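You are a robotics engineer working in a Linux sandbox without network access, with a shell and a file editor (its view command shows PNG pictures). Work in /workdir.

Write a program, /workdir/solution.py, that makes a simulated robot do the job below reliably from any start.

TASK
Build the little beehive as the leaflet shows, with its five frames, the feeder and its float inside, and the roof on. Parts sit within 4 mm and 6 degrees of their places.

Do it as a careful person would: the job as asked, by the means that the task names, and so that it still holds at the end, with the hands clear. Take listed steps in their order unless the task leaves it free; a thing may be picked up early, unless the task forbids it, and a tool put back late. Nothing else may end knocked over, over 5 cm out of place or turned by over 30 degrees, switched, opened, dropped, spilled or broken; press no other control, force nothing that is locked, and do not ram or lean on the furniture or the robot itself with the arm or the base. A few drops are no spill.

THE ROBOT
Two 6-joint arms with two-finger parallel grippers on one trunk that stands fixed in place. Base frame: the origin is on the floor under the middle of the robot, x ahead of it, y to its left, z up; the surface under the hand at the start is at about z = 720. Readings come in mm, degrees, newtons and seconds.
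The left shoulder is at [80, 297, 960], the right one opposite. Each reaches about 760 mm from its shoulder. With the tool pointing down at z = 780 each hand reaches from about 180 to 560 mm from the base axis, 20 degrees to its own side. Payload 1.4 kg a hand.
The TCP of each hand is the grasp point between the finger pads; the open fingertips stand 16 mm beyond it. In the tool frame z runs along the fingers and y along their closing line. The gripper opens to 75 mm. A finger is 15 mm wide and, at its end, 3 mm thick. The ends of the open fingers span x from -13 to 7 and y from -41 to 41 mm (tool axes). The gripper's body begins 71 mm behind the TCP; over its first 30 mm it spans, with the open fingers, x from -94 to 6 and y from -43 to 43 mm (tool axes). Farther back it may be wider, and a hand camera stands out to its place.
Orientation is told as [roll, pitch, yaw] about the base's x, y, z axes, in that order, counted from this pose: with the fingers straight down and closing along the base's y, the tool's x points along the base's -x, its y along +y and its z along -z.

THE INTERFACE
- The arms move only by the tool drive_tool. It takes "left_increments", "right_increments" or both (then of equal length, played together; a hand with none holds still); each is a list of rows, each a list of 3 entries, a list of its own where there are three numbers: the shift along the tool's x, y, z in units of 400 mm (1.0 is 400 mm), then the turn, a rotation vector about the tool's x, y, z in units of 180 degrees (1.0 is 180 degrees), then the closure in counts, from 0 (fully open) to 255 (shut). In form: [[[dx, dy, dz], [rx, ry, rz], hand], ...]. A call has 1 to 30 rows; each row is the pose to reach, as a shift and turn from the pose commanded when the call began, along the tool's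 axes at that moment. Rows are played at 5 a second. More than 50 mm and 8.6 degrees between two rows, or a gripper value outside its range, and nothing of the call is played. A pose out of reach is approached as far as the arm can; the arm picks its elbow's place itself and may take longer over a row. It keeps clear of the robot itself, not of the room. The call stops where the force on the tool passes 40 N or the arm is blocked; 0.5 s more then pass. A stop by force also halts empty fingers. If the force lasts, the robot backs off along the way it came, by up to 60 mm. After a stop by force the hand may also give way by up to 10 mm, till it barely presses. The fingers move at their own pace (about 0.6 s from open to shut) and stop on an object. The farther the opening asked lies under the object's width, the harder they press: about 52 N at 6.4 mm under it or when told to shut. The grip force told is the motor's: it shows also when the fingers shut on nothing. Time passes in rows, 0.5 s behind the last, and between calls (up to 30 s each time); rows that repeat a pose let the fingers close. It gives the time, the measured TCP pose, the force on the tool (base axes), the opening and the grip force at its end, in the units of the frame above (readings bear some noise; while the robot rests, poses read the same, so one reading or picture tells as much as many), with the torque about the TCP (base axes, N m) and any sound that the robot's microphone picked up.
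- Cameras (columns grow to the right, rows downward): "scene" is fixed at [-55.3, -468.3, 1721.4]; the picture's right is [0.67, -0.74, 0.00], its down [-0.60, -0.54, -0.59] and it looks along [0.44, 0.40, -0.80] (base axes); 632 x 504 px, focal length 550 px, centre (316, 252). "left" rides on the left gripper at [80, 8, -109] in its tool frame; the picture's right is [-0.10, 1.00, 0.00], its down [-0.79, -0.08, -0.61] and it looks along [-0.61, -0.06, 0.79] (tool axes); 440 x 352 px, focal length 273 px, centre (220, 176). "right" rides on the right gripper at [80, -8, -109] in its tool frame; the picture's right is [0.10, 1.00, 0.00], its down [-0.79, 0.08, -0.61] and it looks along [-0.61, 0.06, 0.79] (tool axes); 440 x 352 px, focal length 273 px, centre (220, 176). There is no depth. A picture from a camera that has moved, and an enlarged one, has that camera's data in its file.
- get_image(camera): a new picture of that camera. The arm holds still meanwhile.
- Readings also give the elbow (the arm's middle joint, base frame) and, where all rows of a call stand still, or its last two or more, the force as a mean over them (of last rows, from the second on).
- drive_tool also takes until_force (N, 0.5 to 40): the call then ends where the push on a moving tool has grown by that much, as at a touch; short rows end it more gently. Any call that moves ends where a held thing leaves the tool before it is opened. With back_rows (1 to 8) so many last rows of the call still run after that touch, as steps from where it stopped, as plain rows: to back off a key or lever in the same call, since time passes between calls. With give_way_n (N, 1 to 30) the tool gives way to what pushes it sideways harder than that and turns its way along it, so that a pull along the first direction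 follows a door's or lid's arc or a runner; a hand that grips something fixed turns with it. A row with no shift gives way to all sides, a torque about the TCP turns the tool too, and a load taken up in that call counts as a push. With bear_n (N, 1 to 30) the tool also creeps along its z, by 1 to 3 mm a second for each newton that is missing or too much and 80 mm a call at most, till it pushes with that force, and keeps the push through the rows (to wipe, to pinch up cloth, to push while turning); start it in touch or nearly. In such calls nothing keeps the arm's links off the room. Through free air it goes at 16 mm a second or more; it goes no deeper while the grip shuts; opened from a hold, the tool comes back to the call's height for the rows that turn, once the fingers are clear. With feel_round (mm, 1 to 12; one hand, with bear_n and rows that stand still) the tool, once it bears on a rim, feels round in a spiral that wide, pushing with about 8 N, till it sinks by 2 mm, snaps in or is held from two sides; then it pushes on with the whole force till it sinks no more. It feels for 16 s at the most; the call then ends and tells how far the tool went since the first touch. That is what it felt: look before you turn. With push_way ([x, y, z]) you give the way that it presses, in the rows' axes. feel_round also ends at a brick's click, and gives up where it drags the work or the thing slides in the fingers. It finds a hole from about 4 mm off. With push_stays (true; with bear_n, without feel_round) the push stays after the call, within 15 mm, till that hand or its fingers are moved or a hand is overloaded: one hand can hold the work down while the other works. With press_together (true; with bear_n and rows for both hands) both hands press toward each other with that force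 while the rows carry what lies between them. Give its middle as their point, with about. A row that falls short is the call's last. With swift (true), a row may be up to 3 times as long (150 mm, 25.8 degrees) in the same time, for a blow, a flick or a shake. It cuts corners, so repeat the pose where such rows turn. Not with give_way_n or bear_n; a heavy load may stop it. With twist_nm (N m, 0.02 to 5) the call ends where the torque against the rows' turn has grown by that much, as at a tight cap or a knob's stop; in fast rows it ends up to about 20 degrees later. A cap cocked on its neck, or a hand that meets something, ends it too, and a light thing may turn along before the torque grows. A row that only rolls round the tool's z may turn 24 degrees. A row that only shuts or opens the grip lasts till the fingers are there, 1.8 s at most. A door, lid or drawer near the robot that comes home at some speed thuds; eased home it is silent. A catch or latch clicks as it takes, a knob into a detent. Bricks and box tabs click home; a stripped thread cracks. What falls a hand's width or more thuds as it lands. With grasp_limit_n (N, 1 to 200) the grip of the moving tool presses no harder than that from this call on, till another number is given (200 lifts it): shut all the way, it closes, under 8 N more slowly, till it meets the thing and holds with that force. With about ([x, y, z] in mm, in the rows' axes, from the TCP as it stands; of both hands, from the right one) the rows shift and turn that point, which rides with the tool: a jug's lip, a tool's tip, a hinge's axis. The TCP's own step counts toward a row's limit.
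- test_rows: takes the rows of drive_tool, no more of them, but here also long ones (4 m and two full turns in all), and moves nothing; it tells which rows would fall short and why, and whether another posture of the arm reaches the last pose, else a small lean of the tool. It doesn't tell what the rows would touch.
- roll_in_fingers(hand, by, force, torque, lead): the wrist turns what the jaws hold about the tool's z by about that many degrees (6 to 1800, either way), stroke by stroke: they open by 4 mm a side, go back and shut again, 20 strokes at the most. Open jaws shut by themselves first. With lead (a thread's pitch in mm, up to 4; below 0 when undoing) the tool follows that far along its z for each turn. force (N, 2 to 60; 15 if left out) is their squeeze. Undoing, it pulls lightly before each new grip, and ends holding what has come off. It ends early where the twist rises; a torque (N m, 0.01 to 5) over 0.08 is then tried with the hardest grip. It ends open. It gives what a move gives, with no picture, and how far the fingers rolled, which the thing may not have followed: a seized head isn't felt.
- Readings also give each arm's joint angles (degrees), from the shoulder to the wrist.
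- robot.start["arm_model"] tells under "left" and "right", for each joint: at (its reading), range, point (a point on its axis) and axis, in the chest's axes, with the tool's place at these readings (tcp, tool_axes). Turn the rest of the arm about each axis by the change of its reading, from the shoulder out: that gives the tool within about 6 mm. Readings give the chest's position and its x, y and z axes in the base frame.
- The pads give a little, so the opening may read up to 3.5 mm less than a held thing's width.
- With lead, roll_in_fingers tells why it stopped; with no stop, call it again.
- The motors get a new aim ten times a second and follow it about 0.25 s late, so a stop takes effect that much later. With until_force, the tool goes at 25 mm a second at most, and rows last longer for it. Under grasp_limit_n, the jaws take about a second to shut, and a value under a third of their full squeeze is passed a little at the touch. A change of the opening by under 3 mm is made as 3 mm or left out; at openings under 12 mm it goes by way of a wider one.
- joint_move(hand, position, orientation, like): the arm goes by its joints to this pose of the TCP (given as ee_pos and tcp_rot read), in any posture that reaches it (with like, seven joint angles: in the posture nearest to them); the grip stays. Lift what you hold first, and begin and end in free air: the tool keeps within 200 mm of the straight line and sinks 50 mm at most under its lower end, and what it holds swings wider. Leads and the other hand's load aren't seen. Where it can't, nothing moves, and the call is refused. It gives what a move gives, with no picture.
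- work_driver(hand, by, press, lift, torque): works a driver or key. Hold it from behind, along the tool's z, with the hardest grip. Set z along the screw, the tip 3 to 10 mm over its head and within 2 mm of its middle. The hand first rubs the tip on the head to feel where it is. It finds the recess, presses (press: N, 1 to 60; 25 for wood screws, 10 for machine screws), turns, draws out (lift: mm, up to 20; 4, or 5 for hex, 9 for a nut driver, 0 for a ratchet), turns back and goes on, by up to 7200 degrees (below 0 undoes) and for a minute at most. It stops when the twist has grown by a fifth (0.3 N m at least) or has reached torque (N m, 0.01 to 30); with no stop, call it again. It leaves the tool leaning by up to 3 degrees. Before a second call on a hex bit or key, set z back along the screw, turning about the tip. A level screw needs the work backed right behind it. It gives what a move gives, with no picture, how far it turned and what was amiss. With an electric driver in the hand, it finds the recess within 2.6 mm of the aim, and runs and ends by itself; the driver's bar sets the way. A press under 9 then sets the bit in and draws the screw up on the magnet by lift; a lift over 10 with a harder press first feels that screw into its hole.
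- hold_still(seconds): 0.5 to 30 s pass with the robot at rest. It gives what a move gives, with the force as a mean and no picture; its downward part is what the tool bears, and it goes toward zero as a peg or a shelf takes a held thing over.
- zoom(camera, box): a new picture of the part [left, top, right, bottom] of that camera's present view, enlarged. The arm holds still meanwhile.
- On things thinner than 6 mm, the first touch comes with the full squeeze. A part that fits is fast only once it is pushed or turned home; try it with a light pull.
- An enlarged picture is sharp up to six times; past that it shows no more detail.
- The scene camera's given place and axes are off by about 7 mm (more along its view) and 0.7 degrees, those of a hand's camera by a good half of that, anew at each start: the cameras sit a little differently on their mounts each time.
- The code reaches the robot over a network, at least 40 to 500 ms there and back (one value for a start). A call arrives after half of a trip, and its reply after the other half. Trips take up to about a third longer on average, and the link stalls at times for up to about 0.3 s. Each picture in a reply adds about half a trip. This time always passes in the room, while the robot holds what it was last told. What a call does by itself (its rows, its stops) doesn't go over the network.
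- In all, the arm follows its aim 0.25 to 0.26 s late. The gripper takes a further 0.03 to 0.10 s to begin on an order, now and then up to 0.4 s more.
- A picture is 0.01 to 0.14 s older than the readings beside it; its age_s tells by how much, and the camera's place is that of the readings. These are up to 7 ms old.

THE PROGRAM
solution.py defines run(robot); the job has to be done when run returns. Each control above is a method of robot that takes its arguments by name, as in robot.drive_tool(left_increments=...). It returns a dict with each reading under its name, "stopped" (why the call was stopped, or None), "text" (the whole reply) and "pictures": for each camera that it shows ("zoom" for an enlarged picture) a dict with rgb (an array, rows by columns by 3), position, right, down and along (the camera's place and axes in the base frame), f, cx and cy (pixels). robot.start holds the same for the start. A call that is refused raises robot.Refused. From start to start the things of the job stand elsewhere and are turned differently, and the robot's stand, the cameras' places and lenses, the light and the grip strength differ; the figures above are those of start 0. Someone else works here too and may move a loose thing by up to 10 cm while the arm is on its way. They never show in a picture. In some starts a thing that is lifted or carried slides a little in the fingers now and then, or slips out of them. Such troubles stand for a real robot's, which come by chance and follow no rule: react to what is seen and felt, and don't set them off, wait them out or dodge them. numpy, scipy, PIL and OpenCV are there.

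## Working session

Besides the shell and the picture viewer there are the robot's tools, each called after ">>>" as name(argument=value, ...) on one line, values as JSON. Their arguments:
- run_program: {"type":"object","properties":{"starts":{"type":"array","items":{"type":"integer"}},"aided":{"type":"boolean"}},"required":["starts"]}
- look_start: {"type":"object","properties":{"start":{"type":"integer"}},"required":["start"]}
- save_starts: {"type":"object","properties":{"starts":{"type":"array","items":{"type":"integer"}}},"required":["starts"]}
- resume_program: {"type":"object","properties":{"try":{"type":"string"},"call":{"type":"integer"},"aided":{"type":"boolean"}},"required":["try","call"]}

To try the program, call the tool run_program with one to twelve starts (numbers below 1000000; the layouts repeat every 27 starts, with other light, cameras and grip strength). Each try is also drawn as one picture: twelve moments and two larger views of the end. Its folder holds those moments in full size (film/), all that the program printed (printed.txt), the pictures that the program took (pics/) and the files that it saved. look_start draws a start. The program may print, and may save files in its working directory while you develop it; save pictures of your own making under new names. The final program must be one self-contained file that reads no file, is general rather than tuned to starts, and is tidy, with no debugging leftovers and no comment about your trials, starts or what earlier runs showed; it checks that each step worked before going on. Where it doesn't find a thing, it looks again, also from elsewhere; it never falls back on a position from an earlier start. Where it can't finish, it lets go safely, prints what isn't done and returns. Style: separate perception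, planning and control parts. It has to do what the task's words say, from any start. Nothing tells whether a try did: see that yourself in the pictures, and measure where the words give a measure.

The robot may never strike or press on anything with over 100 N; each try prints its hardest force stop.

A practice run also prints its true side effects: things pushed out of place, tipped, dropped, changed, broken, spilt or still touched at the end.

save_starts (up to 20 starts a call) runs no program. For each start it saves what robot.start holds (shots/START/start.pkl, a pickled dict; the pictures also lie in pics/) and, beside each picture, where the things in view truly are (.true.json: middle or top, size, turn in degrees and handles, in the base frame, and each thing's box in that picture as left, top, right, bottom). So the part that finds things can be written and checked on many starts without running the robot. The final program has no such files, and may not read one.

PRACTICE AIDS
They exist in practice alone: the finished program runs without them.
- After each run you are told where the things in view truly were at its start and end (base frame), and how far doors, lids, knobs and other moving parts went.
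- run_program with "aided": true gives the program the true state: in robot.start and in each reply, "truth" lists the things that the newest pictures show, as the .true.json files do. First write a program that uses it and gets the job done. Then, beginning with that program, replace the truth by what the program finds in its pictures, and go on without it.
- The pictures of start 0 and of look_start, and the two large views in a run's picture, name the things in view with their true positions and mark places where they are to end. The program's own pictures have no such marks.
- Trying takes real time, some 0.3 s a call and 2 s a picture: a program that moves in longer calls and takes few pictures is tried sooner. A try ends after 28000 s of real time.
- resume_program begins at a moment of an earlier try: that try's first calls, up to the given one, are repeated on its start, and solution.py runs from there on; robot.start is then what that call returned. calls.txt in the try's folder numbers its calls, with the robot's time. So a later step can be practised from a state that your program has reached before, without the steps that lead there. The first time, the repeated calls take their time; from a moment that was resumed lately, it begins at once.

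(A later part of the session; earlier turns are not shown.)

```bash
cd /workdir; cat src/m8_site.py; sed -n 100,176p src/m2_shapes.py
```

```text
from m7_steps import *

# ======================================================================================
# Planning 3: where the hive should stand. No one site suits both arms for every step,
# so the hive is slid on the bench when the steps to come are easier elsewhere.
# ======================================================================================

OUTLINE = np.array([T[:2, 3] for a, b in itertools.pairwise(
    [(-117, 87), (117, 87), (117, -87), (70, -87), (70, -125), (-70, -125), (-70, -87), (-117, -87), (-117, 87)])
    for T in between(shift(*a), shift(*b), 10, 1)])
HAND_CORNERS = np.array([(x, y, z) for x, half, z in ((-94, 44, -62), (9, 44, -62), (-94, 44, -105), (9, 44, -105),
                                                       (-150, 36, -130), (-150, 36, -200), (102, 24, -103))
                         for y in (-half, half)], float)


def ground_distance(points, thing):
    """Distance on the table from points to a thing's outline, below zero inside."""
    T, (low, high) = thing.pose, thing.shape.bounds[:, :2]
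    local = (points - T[:2, 3]) @ T[:2, :2]
    x, y = np.moveaxis(np.maximum(low - local, local - high), -1, 0)
    return np.hypot(np.maximum(x, 0), np.maximum(y, 0)) + np.minimum(np.maximum(x, y), 0)


def bench_limits(belief):
    """Least and greatest x at which something may stand."""
    x = belief.things["runner rack"].pose[0, 3]
    return max(PLATFORM_FRONT + 10, x + BENCH_FRONT), x + BACKDROP.low[0, 0]


def room_to_ends(belief, outlines):
    """How far outlines stay from the bench's nearer end."""
    y = outlines[..., 1] - belief.things["runner rack"].pose[1, 3]
    return np.minimum(y - BENCH_ENDS[0], BENCH_ENDS[1] - y).min(-1)


def bystanders(belief, but):
    return [thing for thing in belief.known() if thing.parent is None and thing is not but and thing.shape is not PLATFORM]


class Sites:
    """A grid of poses to which the hive could be slid; the first is where it stands.

    Shunned gives, for each part, the sites at which no way was found for it.
    """

    MARGIN, MOVE_COST, LATER_MOVE_COST, ASIDE_COST = 6.0, 0.7, 2.5, 0.8

    def __init__(self, belief, shunned):
        self.belief, self.shunned = belief, shunned
        floor = belief.things["floor"]
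        near, far = bench_limits(belief)
        x, y = floor.pose[:2, 3]
        xs = np.arange(min(np.ceil((near + 60 - x) / 15), 0), max((far - 80 - x) / 15, 0) + 0.1)
        cells = np.array(sorted(itertools.product(xs, range(-32, 33), range(36)), key=any), int)
        poses = on_table(x + 15 * cells[:, 0], y + 10 * cells[:, 1], yaw_of(floor.pose) + 10 * cells[:, 2])
        large = [thing for thing in bystanders(belief, floor) if thing.name not in SMALL]
        roomy = np.min([ground_distance(poses[:, :2, 3], thing) for thing in large], axis=0) > 80
        cells, poses = cells[roomy], poses[roomy]
        outlines = OUTLINE @ poses[:, :2, :2].transpose(0, 2, 1) + poses[:, None, :2, 3]
        rooms = [ground_distance(outlines, thing).min(1) for thing in large]
        rooms += [outlines[..., 0].min(1) - max(PLATFORM_FRONT + 10, near - 30), far - outlines[..., 0].max(1), room_to_ends(belief, outlines)]
        free = np.all([room >= min(self.MARGIN, room[0]) for room in rooms], axis=0)
        self.cells, self.poses, self.room = cells[free], poses[free], np.min(rooms, axis=0)[free]
        self.small = {thing: ground_distance(outlines[free], thing).min(1) for thing in bystanders(belief, floor) if thing.name in SMALL}

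    def _ways(self, staying):
        """Cost of the way to each site past these small things, and each site's forerunner on it."""
        index = {cell: k for k, cell in enumerate(map(tuple, self.cells))
                 if all(self.small[thing][k] >= min(10, self.small[thing][0]) for thing in staying)}
        moves = [move for move in itertools.product((-1, 0, 1), repeat=3) if move > (0, 0, 0)]
        links = [(k, index[cell], np.linalg.norm([15 * dx, 10 * dy, 20 * da])) for (x, y, a), k in index.items()
                 for dx, dy, da in moves for cell in [(x + dx, y + dy, (a + da) % 36)] if cell in index]
        a, b, length = np.array(links + [(0, 0, 0)]).T
        a, b = a.astype(int), b.astype(int)
        tightness = 1 + (np.maximum(22 - np.min([self.room] + [self.small[thing] for thing in staying], axis=0), 0) / 10) ** 2
        graph = sparse.coo_matrix((length * (tightness[a] + tightness[b]) / 2000, (a, b)), (len(self.cells),) * 2)
        return csgraph.dijkstra(graph, directed=False, indices=0, return_predecessors=True)

    def _leaves_room(self, thing, grips, chosen):
        """For each site and each of the chosen grips: whether the hand gets at the thing past the hive."""
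        hand, room = hand_points(grips.opening)[::7], np.ones((len(self.poses), len(chosen)), bool)
        for k, tool in enumerate(thing.pose @ grips.open[chosen]):
            points = np.r_[moved(tool, hand), moved(grips.back(tool, HOVER), hand)]
            points = points[points[:, 2] < TABLE + POST_TOP + (35 if thing.name in ("cork", "roof") else 12), :2]
            near = np.linalg.norm(self.poses[:, :2, 3] - tool[:2, 3], axis=1) < 310
            local = np.abs((points - self.poses[near, None, :2, 3]) @ self.poses[near, :2, :2])
            room[near, k] = ((local[..., 0] > 125) | (local[..., 1] > 95)).all(1)
        return room

    def _ease_of_placing(self, step, side, chosen):
        """For each site and each of the chosen grips: the slack at the part's entry, with the best spin."""
        obstacles = surroundings(self.belief) + TRUNK[:1]
        if step.name == "entrance block":
            obstacles += [(thing.shape, thing.pose) for thing in self.belief.known() if thing.line[-1].name == "frame rack"]
        best = np.full((len(self.poses), len(chosen)), -np.inf)
        for spin, fitting in zip(step.spins, step.fitting):
            entries, grasps = (self.poses @ step.entry @ spin)[:, None], step.grips.held[chosen]
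            slack = np.where(fitting[chosen], slack_at(self.belief.arms[side], entries, grasps, step.stroke), -np.inf)
            site, grip = np.nonzero(slack > np.maximum(best, 0))
            goals = entries[site, 0] @ grasps[grip]
            corners = HAND_CORNERS @ goals[:, :3, :3].transpose(0, 2, 1) + goals[:, None, :3, 3]
            corners[..., :2] += SWAY * entries[site, :, :2, 2]
            for shape, T in obstacles:
                local = moved(inv(T), corners)
                near = np.nonzero(((local > shape.bounds[0] - 12) & (local < shape.bounds[1] + 12)).all(2).any(1))[0]
                hit = near[((local[near, :, None] > shape.low - 12) & (local[near, :, None] < shape.high + 12)).all(3).any((1, 2))]
                slack[site[hit], grip[hit]] = -np.inf
            best = np.maximum(best, slack)
        return best

    def _strains(self, step, gone):
        """How awkward a step is at each site (0 if easy, about 1 if just possible): as its part lies, and if it is set aside now."""
        belief, thing, grips = self.belief, self.belief.things[step.name], step.grips
        direct, aside, fetchable = np.zeros((3, len(self.poses)))
        for side, free, slack, costs in grasps_at_hand(belief, thing, grips, gone):
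            kept = np.argsort(costs - ease(slack))[:50]
            eases = ease(np.minimum(slack[kept], self._ease_of_placing(step, side, free[kept]))) - 0.5 * costs[kept]
            direct = np.maximum(direct, np.where(self._leaves_room(thing, grips, free[kept]), eases, 0).max(1))
        if thing.name in SMALL or (thing.name in ROUGH_GRIPS and direct.max() < 3):
            rough = next(rough_grips(belief, thing, gone), grips)
            for side, free, _, _ in grasps_at_hand(belief, thing, rough, gone):
                plain = np.argsort(grips.costs)[:36]
                aside = np.maximum(aside, (ease(self._ease_of_placing(step, side, plain)) - 0.5 * grips.costs[plain]).max(1))
                fetchable += self._leaves_room(thing, rough, free[::1 + len(free) // 60]).any(1)
        wanted = min(10.0, max(direct.max(), aside.max()))
        direct, aside = (np.where(best > min(3.0, 0.7 * wanted), (np.maximum(wanted - best, 0) / 7) ** 2, 50.0) for best in (direct, aside))
        shunned = np.zeros(len(self.poses), bool)
        for k, site in enumerate(self.shunned[step.name]):
            shunned |= np.linalg.norm((self.poses - site)[:, :2] @ [[90, 0], [0, 0], [0, 0], [0, 1]], axis=(1, 2)) < 30 + 15 * k
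        at_hand = thing in self.small and not shunned[0] and any(rough_grips(belief, thing))
        return np.minimum(direct, aside + self.ASIDE_COST + 50 * (fetchable == 0)) + 50 * shunned, aside + 50 * (not at_hand)

    def choose(self, steps):
        """The poses along which to slide the hive before these steps, and the small things to set aside first."""
        things = [self.belief.things[step.name] for step in steps]
        hive = self.belief.family(self.belief.things["floor"])
        strains = [self._strains(step, hive + things[:k]) for k, step in enumerate(steps)]
        plans = []
        for aside in itertools.chain(*(itertools.combinations(self.small, count) for count in range(len(self.small) + 1))):
            cost, forerunner = self._ways([thing for thing in self.small if thing not in aside])
            later = np.zeros(len(self.poses))
            for thing, strain in zip(things[::-1], strains[::-1]):
                here = strain[thing in aside] + later
                later = np.minimum(here, (here + 0.5 * cost).min() + self.LATER_MOVE_COST * (4 if thing.name in ("cork", "roof") else 1))
            cost = cost + here + self.MOVE_COST * (cost > 0) + self.ASIDE_COST * len(aside)
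            plans.append((cost.min(), cost.argmin(), forerunner, aside))
        _, site, forerunner, aside = min(plans, key=lambda plan: plan[0])
        path = [site]
        while path[0]:
            path.insert(0, forerunner[path[0]])
        return self.poses[path], aside


def plan_slide(belief, path):
    """The hand, the part that it grips, its grips and the grasp (hive axes) that go farthest along the path, and how far."""
    floor = belief.things["floor"]
    family = belief.family(floor)
    posts = [shift(x * END_WALL_X, y * LONG_WALL_Y, POST_TOP - 26) for x in (-1, 1) for y in (-1, 1)]
    handles = [(floor, Grips(21.6, 44, posts, yaws=range(0, 360, 90), leans=(-10, 0, 10, 20, 30)))]
    handles += [(thing, Grips(10, 22, [shift(0, 0, 99)], (0, -30, 30))) for thing in family if "wall" in thing.name]
    handles += [(thing, STEP[thing.name].grips) for thing in family if thing.name == "crown board"]
    options = []
    for (thing, grips), (side, arm) in itertools.product(handles, belief.arms.items()):
        grasps = inv(floor.pose) @ thing.pose @ grips.held
        slack = np.minimum.accumulate(slack_over(arm, path[:, None] @ grasps, HOVER))
        for grasp, cost, left in zip(grasps, grips.costs, slack.T):
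            reach = int((left > 4).sum())
            if reach > 1:
                cost += 12 * (thing.name in ("back wall", "front wall", "crown board"))  # these would shift in their seats
                options.append((3 * reach + ease(left[reach - 1]) - cost, side, thing, grips, grasp, reach))
    for _, side, thing, grips, grasp, reach in sorted(options, key=lambda option: -option[0]):
        if Space(belief, side, grips.opening).alone().room(floor.pose @ grasp, 3) > 1.5:
            space = Space(belief, side, grips.opening, ignore=family).alone()
            if all(space.room(T @ grasp, 12) > 10 for T in path[1:reach]):
                return side, thing, grips, grasp, reach
    return None


def free_spots(belief, thing, path, yaws):
    """Poses on the bench for a part, clear of the hive's path, and for each the merit of its room and its nearness."""
    near, far = bench_limits(belief)
    x, y, yaw = (g.ravel() for g in np.meshgrid(np.arange(near + 40, far, 25), np.arange(-800, 801, 25), yaws))
    poses = on_table(x, y, yaw + yaw_of(thing.pose))
    outline = SKIN[thing.shape][::7, :2] @ poses[:, :2, :2].transpose(0, 2, 1) + poses[:, None, :2, 3]
    others = [other for other in bystanders(belief, thing) if other.name != "floor"]
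    room = np.min([ground_distance(outline, other).min(1) for other in others] + [room_to_ends(belief, outline)], axis=0)
    off_path = np.linalg.norm(poses[:, None, :2, 3] - path[:, :2, 3], axis=2) - np.linalg.norm(OUTLINE, axis=1).max() - thing.shape.bounds[1, 0]
    free = (room > 20) & (off_path.min(1) > 15) & (outline[..., 0].min(1) > near + 20) & (outline[..., 0].max(1) < far + 60)
    way = np.linalg.norm(poses[:, :2, 3] - thing.pose[:2, 3], axis=1)
    merit = (np.minimum(room, 120) + np.minimum(off_path[:, -1], 110) + np.minimum(far - x, 140)) / 150 + np.minimum(x, 290) / 100
    return poses[free], (merit - way / 700 - 0.3 * (way < 40))[free]


def spots_aside(belief, step, path):
    """Free poses on the bench for a step's part, the best first, their costs, and whether one arm reaches both spot and place."""
    grips, (poses, roomy) = step.grips, free_spots(belief, belief.things[step.name], path, np.arange(0, 180, 45))
    merit, handy = np.zeros(len(poses)), np.zeros(len(poses), bool)
    for arm in belief.arms.values():
        placing = np.where(step.fitting, slack_at(arm, (path[-1] @ step.entry @ step.spins)[:, None], grips.held, step.stroke), 0).max(0)
        picking = slack_over(arm, poses[:, None] @ grips.held, HOVER)
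        merit = np.maximum(merit, ease(np.minimum(picking, np.maximum(placing, 3))).max(1) / 12 + 0.5 * (picking > 8).mean(1))
        handy |= (np.minimum(picking, placing) > 6).any(1)
    costs = -25 * (roomy + merit + 0.6 * handy)
    best = np.argsort(costs)[:600]
    return poses[best], costs[best], handy[best]


def plan_turn(belief, thing, failed):
    """A transfer that tips a toppled part back to its former shape, or else lays it where that can be done; or None.

    With it come the shape that the part then has, that shape's pose in the part's present axes, and its pose on the bench.
    """
    shape, T, grips, lying = thing.shape.former, thing.shape.axes, TURNING_GRIPS[thing.shape], thing.local
    spots, merits = free_spots(belief, thing, belief.things["floor"].pose[None], np.arange(0, 360, 30))
    halfway = np.unique(grips.held[np.abs(grips.held[:, 0, 2] + np.sqrt(0.5 - T[2, 2] / 2)) < 0.05], axis=0)
    taking, setting = (np.max([slack_at(arm, poses[:, None], halfway, HOVER, up).max(1) for arm in belief.arms.values()], axis=0)
                       for poses, up in ((spots, UP), (spots @ inv(T), T[:3, 2])))
    best = np.argsort(-merits - ease(setting) / 12)[:1200]

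    def turn_from(local):
        thing.local = local
        plan = plan_transfer(belief, thing, grips, spots[best] @ inv(T), -8 * merits[best], HOVER, failed, up=T[:3, 2])
        thing.local = lying
        return plan

    plan = turn_from(lying)
    if plan is not None:
        return plan, shape, T, spots[best[plan.target]]
    handy = np.argsort(-merits - ease(taking) / 8)[:600]
    suits = functools.cache(lambda k: turn_from(spots[handy[k]]) is not None)
    plan = plan_transfer(belief, thing, grips, spots[handy], -8 * merits[handy] - ease(taking[handy]), HOVER, failed, suits)
    return plan and (plan, thing.shape, np.eye(4), spots[handy[plan.target]])

def mirrored(boxes, axes):
    for axis in axes:
        k = "xy".index(axis)
        boxes = boxes + [b[:k] + ((-b[k][0], -b[k][1]),) + b[k + 1:] for b in boxes]
    return boxes


def ring(radius, z, sides=24):
    rim = moved_ring(radius, z, sides)
    return list(zip(rim, np.roll(rim, 1, axis=0)))


def moved_ring(radius, z, sides):
    return turn("z", np.arange(sides) * 360 / sides)[:, :3] @ [radius, 0, z, 1]


def disc(radius, z, material):
    return [b for a in np.arange(9, 90, 12) * DEG for b in block(radius * np.cos(a), radius * np.sin(a), z, material)]


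FLOOR_TOP, POST_TOP, WALL_HEIGHT = 14.7, 129.7, 115.0
END_WALL_X, LONG_WALL_Y, SLOT_Y = 106.3, 76.3, 12.05
LEDGE_TOP, SLOT_BOTTOM, NOTCH_BOTTOM, LUG_BOTTOM = 87.9, 78.2, 20.0, 85.5


def floor_boxes():
    z = (FLOOR_TOP, POST_TOP)
    post = [((101.3, 117), (71.3, 87), z, "wood"), ((95.4, 101.3), (81.7, 87), z, "wood"),
            ((111.7, 117), (65.4, 71.3), z, "wood"), ((95.4, 100.7), (65.4, 70.7), z, "wood")]
    holder = [((40.6, 47.9), (-101, -83.5), (FLOOR_TOP, 30.3), "wood"),
              ((34.3, 40.6), (-101, -95.9), (FLOOR_TOP, 30.3), "wood")]
    landing = [((-70, 70), (-125.2, -87), (0, FLOOR_TOP), "wood")]
    return block(117, 87, (0, FLOOR_TOP), "wood") + landing + mirrored(post, "xy") + mirrored(holder, "x")


def long_wall_boxes(material):
    z = (67.9, LEDGE_TOP)
    ledge = [((-92.5, 92.5), (-9.9, -5), z, "pine"), ((-92.5, 92.5), (-18, -14.2), z, "pine"),
             ((-90.7, 90.7), (-14.2, -9.9), (z[0], SLOT_BOTTOM), "pine")]
    return block(99, 5, (0, WALL_HEIGHT), material) + ledge + mirrored([((90.7, 92.5), (-14.2, -9.9), z, "pine")], "x")


def runner_boxes():
    teeth = [((max(-90, x - 7.2), min(90, x + 7.2)), (-1.9, 1.9), (NOTCH_BOTTOM, 30), "steel") for x in range(-90, 91, 30)]
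    return block(90, 1.9, (0, NOTCH_BOTTOM), "steel") + teeth


SHAPES = {
    "floor": Shape(floor_boxes()),
    "end wall": Shape(block(69, 5, (0, WALL_HEIGHT), "white")),
    "back wall": Shape(long_wall_boxes("white")),
    "front wall": Shape(long_wall_boxes("blue")),
    "entrance block": Shape(block(40, 6, (8.6, 30), "red") + mirrored([((10.2, 40), (-6, 6), (0, 8.6), "red")], "x")),
    "runner": Shape(runner_boxes()),
    "frame": Shape(block(69, 7, (LUG_BOTTOM, 93), "pine") + block(49, 1.5, (6, LUG_BOTTOM), "comb") + block(49, 7, (-0.5, 6), "pine")
                   + mirrored([((49, 55), (-10, 10), (-0.5, 84.6), "pine")], "x")),
    "feeder": Shape(block(52, 8, (0, 4), "green") + mirrored([((-54.3, 54.3), (8, 11), (0, 92.8), "green")], "y")
                    + mirrored([((52, 54.3), (-8, 8), (0, 92.8), "green"), ((54.3, 69), (-7, 7), (LUG_BOTTOM, 92.8), "green")], "x")),
    "float": Shape(block(48, 6, (0, 12), "pine")),
    "crown board": Shape(block(116, 86, (5.2, 11.2), "pine") + mirrored([((43.2, 56.8), (-60, 60), (11.2, 28), "wood")], "x")),
    "cork": Shape(disc(17, (11, 24), "cork") + disc(12, (0, 11), "cork"), ring(16.8, 23.9) + ring(16.8, 11.3) + ring(11.5, 0.4)),
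    "roof": Shape(block(127, 97, (0, 48.5), "felt") + block(90, 9, (48.5, 68), "wood")),
    "wall rack": Shape([((-113, 113), (-13.7, 141.3), (0, 35.5), "wood")]),
    "runner rack": Shape([((-104, 104), (-10.5, 44), (0, 17.5), "wood")]),
    "frame rack": Shape([((-69, 69), (-220.4, 18.7), (0, 17.3), "wood")]),
}

# The other ways in which a small part may lie after a fall.
SHAPES["cork leaning"] = Toppled(SHAPES["cork"], 60)
SHAPES["cork on its side"] = Toppled(SHAPES["cork"], 90)
SHAPES["cork upside down"] = Toppled(SHAPES["cork on its side"], 90)
SHAPES["entrance block on end"] = Toppled(SHAPES["entrance block"], 90)
SHAPES["entrance block upside down"] = Toppled(SHAPES["entrance block on end"], 90)
SHAPES["entrance block on its side"] = Toppled(SHAPES["entrance block on end"], 90, 90)

# How far a part strays in its seat (standard deviations: mm along, and degrees about, its axes).
```

```bash
cd /workdir; cat src/m9_hand.py; cat dev/drop.py; sed -n 185,231p src/m2_shapes.py
```

```text
from m8b_rescue import *

# ======================================================================================
# Control 1: one arm
# ======================================================================================


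class Trouble(Exception):
    """A step didn't go as planned."""


class NoWay(Trouble):
    """An arm can't get where it should."""


class Blocked(NoWay):
    """The robot has kept one arm from coming nearer to the other."""


class Lost(Trouble):
    """A thing doesn't show, wherever it is looked for."""


class Dropped(Trouble):
    """A part has slipped out of the fingers."""


class Hand:
    """Moves one arm by true poses of its tool and keeps the belief up with it."""

    FAST, SLOW, CREEP = (45.0, 8.0), (14.0, 3.0), (3.0, 0.8)
    FELL_SHORT = "it fell short"

    def __init__(self, robot, belief, side):
        self.robot, self.belief, self.side, self.model = robot, belief, side, belief.arms[side]
        self.command = self.model.reading
        self.closure, self.load, self.hold = 0, None, 0.0
        self.last_miss, self.force = np.zeros(6), np.zeros(3)

    @property
    def pose(self):
        return self.model.pose

    @property
    def opening(self):
        return self.model.opening

    @property
    def has_dropped(self):
        return self.load is not None and self.opening < max(self.hold - 3, self.hold / 2)

    def space(self):
        return Space(self.belief, self.side, self.opening, self.load, self.load and inv(self.load.local))

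    def _play(self, commands, slow, jolt, **options):
        """Plays commanded poses; returns why the robot stopped, if it did."""
        for first in range(0, len(commands), 30):
            chunk = commands[first:first + 30]
            twists = [twist_of(inv(self.command) @ T) for T in chunk]
            rows = [[(t[:3] / 400).tolist(), (t[3:] / np.pi).tolist(), self.closure] for t in twists]
            try:
                reply = self.robot.drive_tool(**{self.side + "_increments": rows}, **options)
            except self.robot.Refused as refusal:
                raise Trouble(f"a move was refused: {refusal}") from refusal
            reading, self.force = tool_reading(reply, self.side), np.array(reply[self.side + "_force"])
            stopped = reply["stopped"]
            halted = bool(stopped) or "out of reach" in reply["text"]  # the robot then counts rows from where the arm is
            passed = [reading] if stopped else chunk[:-1] + [reading]
            self.belief.arm_moved(self.side, passed, reply[self.side + "_grip_width"], slow and not stopped, jolt)
            self.command = reading if halted else chunk[-1]
            if self.has_dropped:
                raise Dropped(f"the {self.load.name} has slipped out of the fingers")
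            if "meet the other arm" in reply["text"]:
                raise Blocked(f"the other arm is in the {self.side} hand's way")
            if stopped or ("bear_n" not in options and gap(reading, chunk[-1])[0] > 25):
                return stopped or self.FELL_SHORT
        return None

    def _commands(self, legs):
        commands, last = [self.command], self.pose
        for goal, pace in legs:
            for T in between(last, goal, 25, 5):
                commands += between(commands[-1], self.model.command_for(T), *pace)
            last = goal
        return commands[1:]

    def move(self, *legs, jolt=0.0, **options):
        """Goes straight to each of these poses in turn; a leg is a pose and a pace."""
        return self._play(self._commands(legs), True, jolt, **options)

    def lower(self, tool):
        """Comes down to a pose from above, ending at a touch if the way is long; tells whether it got there."""
        guard = {"until_force": 12} if self.pose[2, 3] - tool[2, 3] > 14 else {}
        stopped = self.move((lifted(tool, 7), self.SLOW), (tool, self.CREEP), **guard)
        return not stopped and self.pose[2, 3] - tool[2, 3] < 10

    def learn(self, share):
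        """After a move in free air: counts later rows from nearer to where the arm came to rest, the more so where it sticks."""
        miss = twist_of(inv(self.command) @ self.model.reading)
        stuck = miss * self.last_miss > 0.6 * self.last_miss ** 2
        self.command, self.last_miss = self.command @ step(np.where(stuck, max(share, 0.7), share) * miss), miss

    def grip(self, opening, *legs):
        """Opens or shuts the fingers, and then goes on at once along these legs."""
        before, self.closure = self.closure, int(round(255 * (1 - np.clip(opening, 0, 75) / 75)))
        if legs:
            self._play([self.command] * 2 + self._commands(legs), True, 0.1)
        elif self.closure != before:
            self._play([self.command] * 3, True, 0.05)

    def bear(self, force, feel=None):
        """Creeps straight down till it pushes with this force; with feel (mm) it seeks an opening that far around."""
        options, before = {} if feel is None else {"feel_round": feel}, self.model.reading[:3, 3]
        way = self.command[:3, :3].T @ (self.model.command_for(lifted(self.pose, -30))[:3, 3] - before)
        command = self.command.copy()
        if not self._play([self.command] * (1 if feel else 5), True, 0.1, bear_n=force, push_way=(way / np.linalg.norm(way)).tolist(), **options):
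            command[:3, 3] = self.model.reading[:3, 3] - [0, 0, force / 2]
            self.command = command

    def rise(self, height):
        """Goes straight up, as far as the arm reaches."""
        self.move((highest(self.model, self.pose, self.pose[2, 3] + height), self.SLOW), jolt=0.1)

    def drag(self, tools):
        """Leads what the fingers hold over the bench through these poses, aiming ahead by as much as friction holds it back.

        Tells whether it got through; either way the arm ends without strain.
        """
        lead, jammed = np.zeros(3), False  # x, y and yaw
        for goal in tools:
            for _ in range(3):
                aim = shift(*goal[:3, 3] + [*lead[:2], 0]) @ turn("z", lead[2]) @ shift(*-goal[:3, 3]) @ goal
                stopped = self.move((aim, (8, 2.5)), jolt=0.05)
                miss = np.r_[(goal - self.pose)[:2, 3], yaw_of(goal @ inv(self.pose))]
                lead += 0.75 * miss
                if np.hypot(*miss[:2]) < 3 and abs(miss[2]) < 1.5:
                    break
                jammed = stopped or np.hypot(*self.force[:2]) > 13 or abs(lead[2]) > 14
                if jammed:
                    break
            if jammed:
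                break
        self.move((self.pose, self.SLOW))
        return not jammed

    def travel(self, goal):
        for _ in range(2):
            way = self.space().route(self.pose, goal, persistent=True)
            if way is None:
                raise NoWay(f"no clear way for the {self.side} hand")
            rows, last = [], self.command
            commands = [self.model.command_for(T) for T in way]
            for command, following in zip(commands, commands[1:] + [None]):
                if following is None or (np.array(gap(last, following)) > self.FAST).any():
                    rows += between(last, command, *self.FAST)
                    last = command
            stopped = self._play(rows, False, 0.0)
            if not stopped:
                return self.learn(0.4)
            if stopped != self.FELL_SHORT or np.hypot(*self.force[:2]) > 13:
                break
            self.learn(1.0)
        raise Trouble(f"the {self.side} hand didn't get where it was sent: {stopped}")
"lets rack parts fall, to practise finding them and taking them up"
from lab import *
def let_fall(B,name,rng,h=None,d=None,way=None):
    thing,step=B.things[name],STEP[name]
    plan=plan_transfer(B.belief,thing,step.grips,thing.pose[None],np.zeros(1),90,[]) or plan_transfer(B.belief,thing,step.grips,thing.pose[None],np.zeros(1),50,[])
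    B.failed=[];B.take(thing,plan);hand=B.hands[plan.side]
    h=rng.uniform(5,90) if h is None else h;d=rng.choice([4,10,20,50,90]) if d is None else d
    if d>12 and 'wall' in name: h=max(h,rng.uniform(0,d*1.5))
    way=(B.floor.middle-thing.middle)[:2] if way is None else np.array(way,float);way=way/np.linalg.norm(way)+rng.normal(size=2)*.4;way*=d/np.linalg.norm(way)
    up=highest(hand.model,hand.pose,hand.pose[2,3]+h);sp=hand.space()
    for k in (1,.7,.45,.25,.1,0):
        goal=shift(*up[:3,3]+[*way*k,0])@turn('z',k*rng.normal()*(3+d/5))@turn('x',k*rng.normal()*3)@shift(*-up[:3,3])@up
        if hand.model.slack(goal)>0 and all(sp.room(T,3)>1 for T in between(up,goal,8,3)): break
    hand.move((up,hand.FAST),(goal,hand.SLOW));log('NOTE fall',name,'h %.0f d %.0f'%(up[2,3]-plan.way[1][2,3],d*k))
    load,hand.load=hand.load,None;hand.grip(hand.opening+9);hand.rise(25);hand.grip(0);hand.load=load
    B.belief.put(thing,hand.model,inv(hand.pose)@lifted(thing.pose,-25),spread(1,1));B.failed=[]
    return hand
def record(B,hand,k):
    thing,hand.load=hand.load,None;B.belief.attach(thing,None);B.belief.lose(thing);held=thing.pose
    near=np.r_[thing.middle[:2],TABLE+40];B.handler.clear_for(hand.side,());hand.grip(75);hand.rise(40);views=[];truth=[]
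    for elevation,aside in ((80,0),(50,60),(50,-60)):
        if B.scout.turn_to(hand.side,near,380,elevation,bearing_from(hand.side,near)+aside):
            P=[B.eyes.take(hand.side),B.eyes.take('scene',near+170*np.array([[1,1,.3],[-1,-1,-.3],[1,-1,0],[-1,1,0]]))]
            B.eyes.explain(P);truth+=ROBOT[0].truth;wire(B,None);views.append(pickle.dumps((B,P)));wire(B,ROBOT[0])
    T=[u for u in truth if u['name']==TRUE.get(KIND[thing.name],thing.name)];known=[t.middle for t in B.belief.known() if KIND.get(t.name)==KIND[thing.name]]
    T=[u for u in T if all(np.linalg.norm(u['centre']-m)>7 for m in known)]
    log('NOTE lies',thing.name,thing.middle,T[-1:] and [T[-1][k] for k in('centre','yaw','tilt')])
    pickle.dump((thing.name,hand.side,held,views,T[-1:]),open('fall%d.pkl'%k,'wb'))
    if T and np.linalg.norm(T[-1]['centre']-moved(B.homes[thing][0].pose@B.homes[thing][1],thing.shape.middle))<9: B.belief.put(thing,*B.homes[thing],spread(2,2))
def gather(robot):
    B=begin(robot);n=start_no();rng=np.random.default_rng(n)
    for k,name in enumerate((('runner 1','runner 2')[n%2],('end wall 1','end wall 2','back wall','front wall','end wall 2')[n%5],('feeder','frame 1','frame 3')[n%3])):
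        try: record(B,let_fall(B,name,rng,way=(0,-1) if name=='feeder' else None),k)
        except Exception: log(traceback.format_exc())
    print('done')
def seat_error(B,name):
    "true distance of the part from its slot, by the newest pictures"
    thing=B.things[name];rack,local=SLOTS[name];want=moved(B.things[rack].pose@local,thing.shape.middle);ROBOT[0].truth=[]
    B.eyes.take('scene');T=[u for u in ROBOT[0].truth if u['name']==TRUE.get(KIND[name],name)]
    if not T: return 'unseen'
    u=min(T,key=lambda u:np.linalg.norm(u['centre']-want));return np.r_[u['centre']-want,u['tilt']]
def mend(B):
    B.failed=[]
    for attempt in range(5):
        try: B.recover();return True
        except Lost as e: log('PRINT lost',e);return False
        except Trouble as e: log('PRINT',e)
    return False
def practise(robot,jobs,resume=None):
    B=begin(robot,resume);n=start_no();rng=np.random.default_rng(n)
    for name,h,d,way in jobs:
        try:
            if name is not None: let_fall(B,name,rng,h,d,way);save(B,'fallen '+name)
            else: name=next(h.load.name for h in B.hands.values() if h.load)
            ok=mend(B);log('RESULT',name,ok,seat_error(B,name));print(ROBOT[0].n,name,ok,seat_error(B,name))
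        except Exception: ok=False;log(traceback.format_exc());print('crash')
        if not ok:
            if any(h.load for h in B.hands.values()): break
            for t in map(B.things.get,SLOTS):
                if t.parent is None or t.lost: B.belief.put(t,B.floor,shift(0,0,-600),spread(0,0))
# What stands in each rack: name, kind and the place of its slot.
RACKS = {
    "wall rack": [("back wall", "back wall", 0), ("front wall", "front wall", 53.1),
                  ("end wall 1", "end wall", 90.3), ("end wall 2", "end wall", 127.4)],
    "runner rack": [("runner 1", "runner", 0), ("runner 2", "runner", 33)],
    "frame rack": [(f"frame {k + 1}", "frame", -40.05 * k) for k in range(5)] + [("feeder", "feeder", -200.25)],
}
RACK_SEAT = 8.0
SLOTS = {name: (rack, shift(0, y, RACK_SEAT)) for rack, slots in RACKS.items() for name, _, y in slots}
# Counted from the runner rack: the bench's front edge, its ends, and the space that is left to the leaflet and the props.
BENCH_FRONT, BENCH_ENDS = -250.0, (-925.0, 565.0)
BACKDROP = Shape([((125 + 0.45 * z, 600), (-560, 60), (z, z + 50), "table") for z in range(0, 300, 50)]
                 + [((230, 600), (-900, -560), (0, 300), "table")], [])
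SMALL = ("entrance block", "float", "cork")
LOOSE = ("floor", "roof", "crown board") + SMALL
KIND = {name: kind for slots in RACKS.values() for name, kind, _ in slots} | {name: name for name in LOOSE}


def finger_thickness(height):
    return 3.2 + 0.21 * height if height < 28 else min(30.0, 9.1 + 0.5 * (height - 28))


def finger_shape(sign):
    """A finger in tool axes, counted from its pad: a stack of boxes, with its straight edges as lines."""
    heights = (0, 2, 4, 7, 10, 14, 18, 23, 28, 35, 43, 52, 61, 75, 87)
    boxes = [((-6.5 - 0.95 * (a + b) / 2 if b <= 61 else -94, 6.5), (0, sign * finger_thickness((a + b) / 2)),
              (16 - b, 16 - a), "robot") for a, b in zip(heights, heights[1:])]
    return Shape(boxes, [])


FINGERS = {sign: finger_shape(sign) for sign in (-1, 1)}
PALM = Shape([((-94, 9), (-44, 44), (-105, -62), "robot"), ((-80, -8), (-36, 36), (-200, -105), "robot"),
              ((-150, -80), (-36, 36), (-200, -130), "robot"), ((-14, 72), (-10, 10), (-136, -116), "robot"),
              ((68, 102), (-24, 24), (-138, -103), "robot")], [])
LINKS = {1: Shape([((-40, 40), (-45, 45), (-45, UPPER_ARM + 40), "robot")], []),
         2: Shape([((-100, 35), (-45, 45), (-40, 60), "robot"), ((-92, -28), (-36, 36), (60, FOREARM + 35), "robot")], []),
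         3: Shape([((-45, 45), (-45, 45), (-35, WRIST + 35), "robot")], [])}
PLATFORM_FRONT = 163.0
PLATFORM_BOX = [((-80, PLATFORM_FRONT), (-428, 428), (796, 859), "paint")]
PLATFORM = Shape(PLATFORM_BOX, [])
PLATFORM_EDGE = Shape(PLATFORM_BOX, [((PLATFORM_FRONT, -400, 858.9), (PLATFORM_FRONT, 400, 858.9))])
POSTS = Shape([((-72, -18), (-27, 27), (860, 1500), "robot")] + mirrored([((10, 110), (250, 350), (860, 1000), "robot")], "y"), [])
TRUNK = [(PLATFORM, np.eye(4)), (POSTS, np.eye(4))]


def hand_shapes(tool, opening):
    return [(PALM, tool)] + [(FINGERS[sign], tool @ shift(0, sign * opening / 2, 0)) for sign in (-1, 1)]
```

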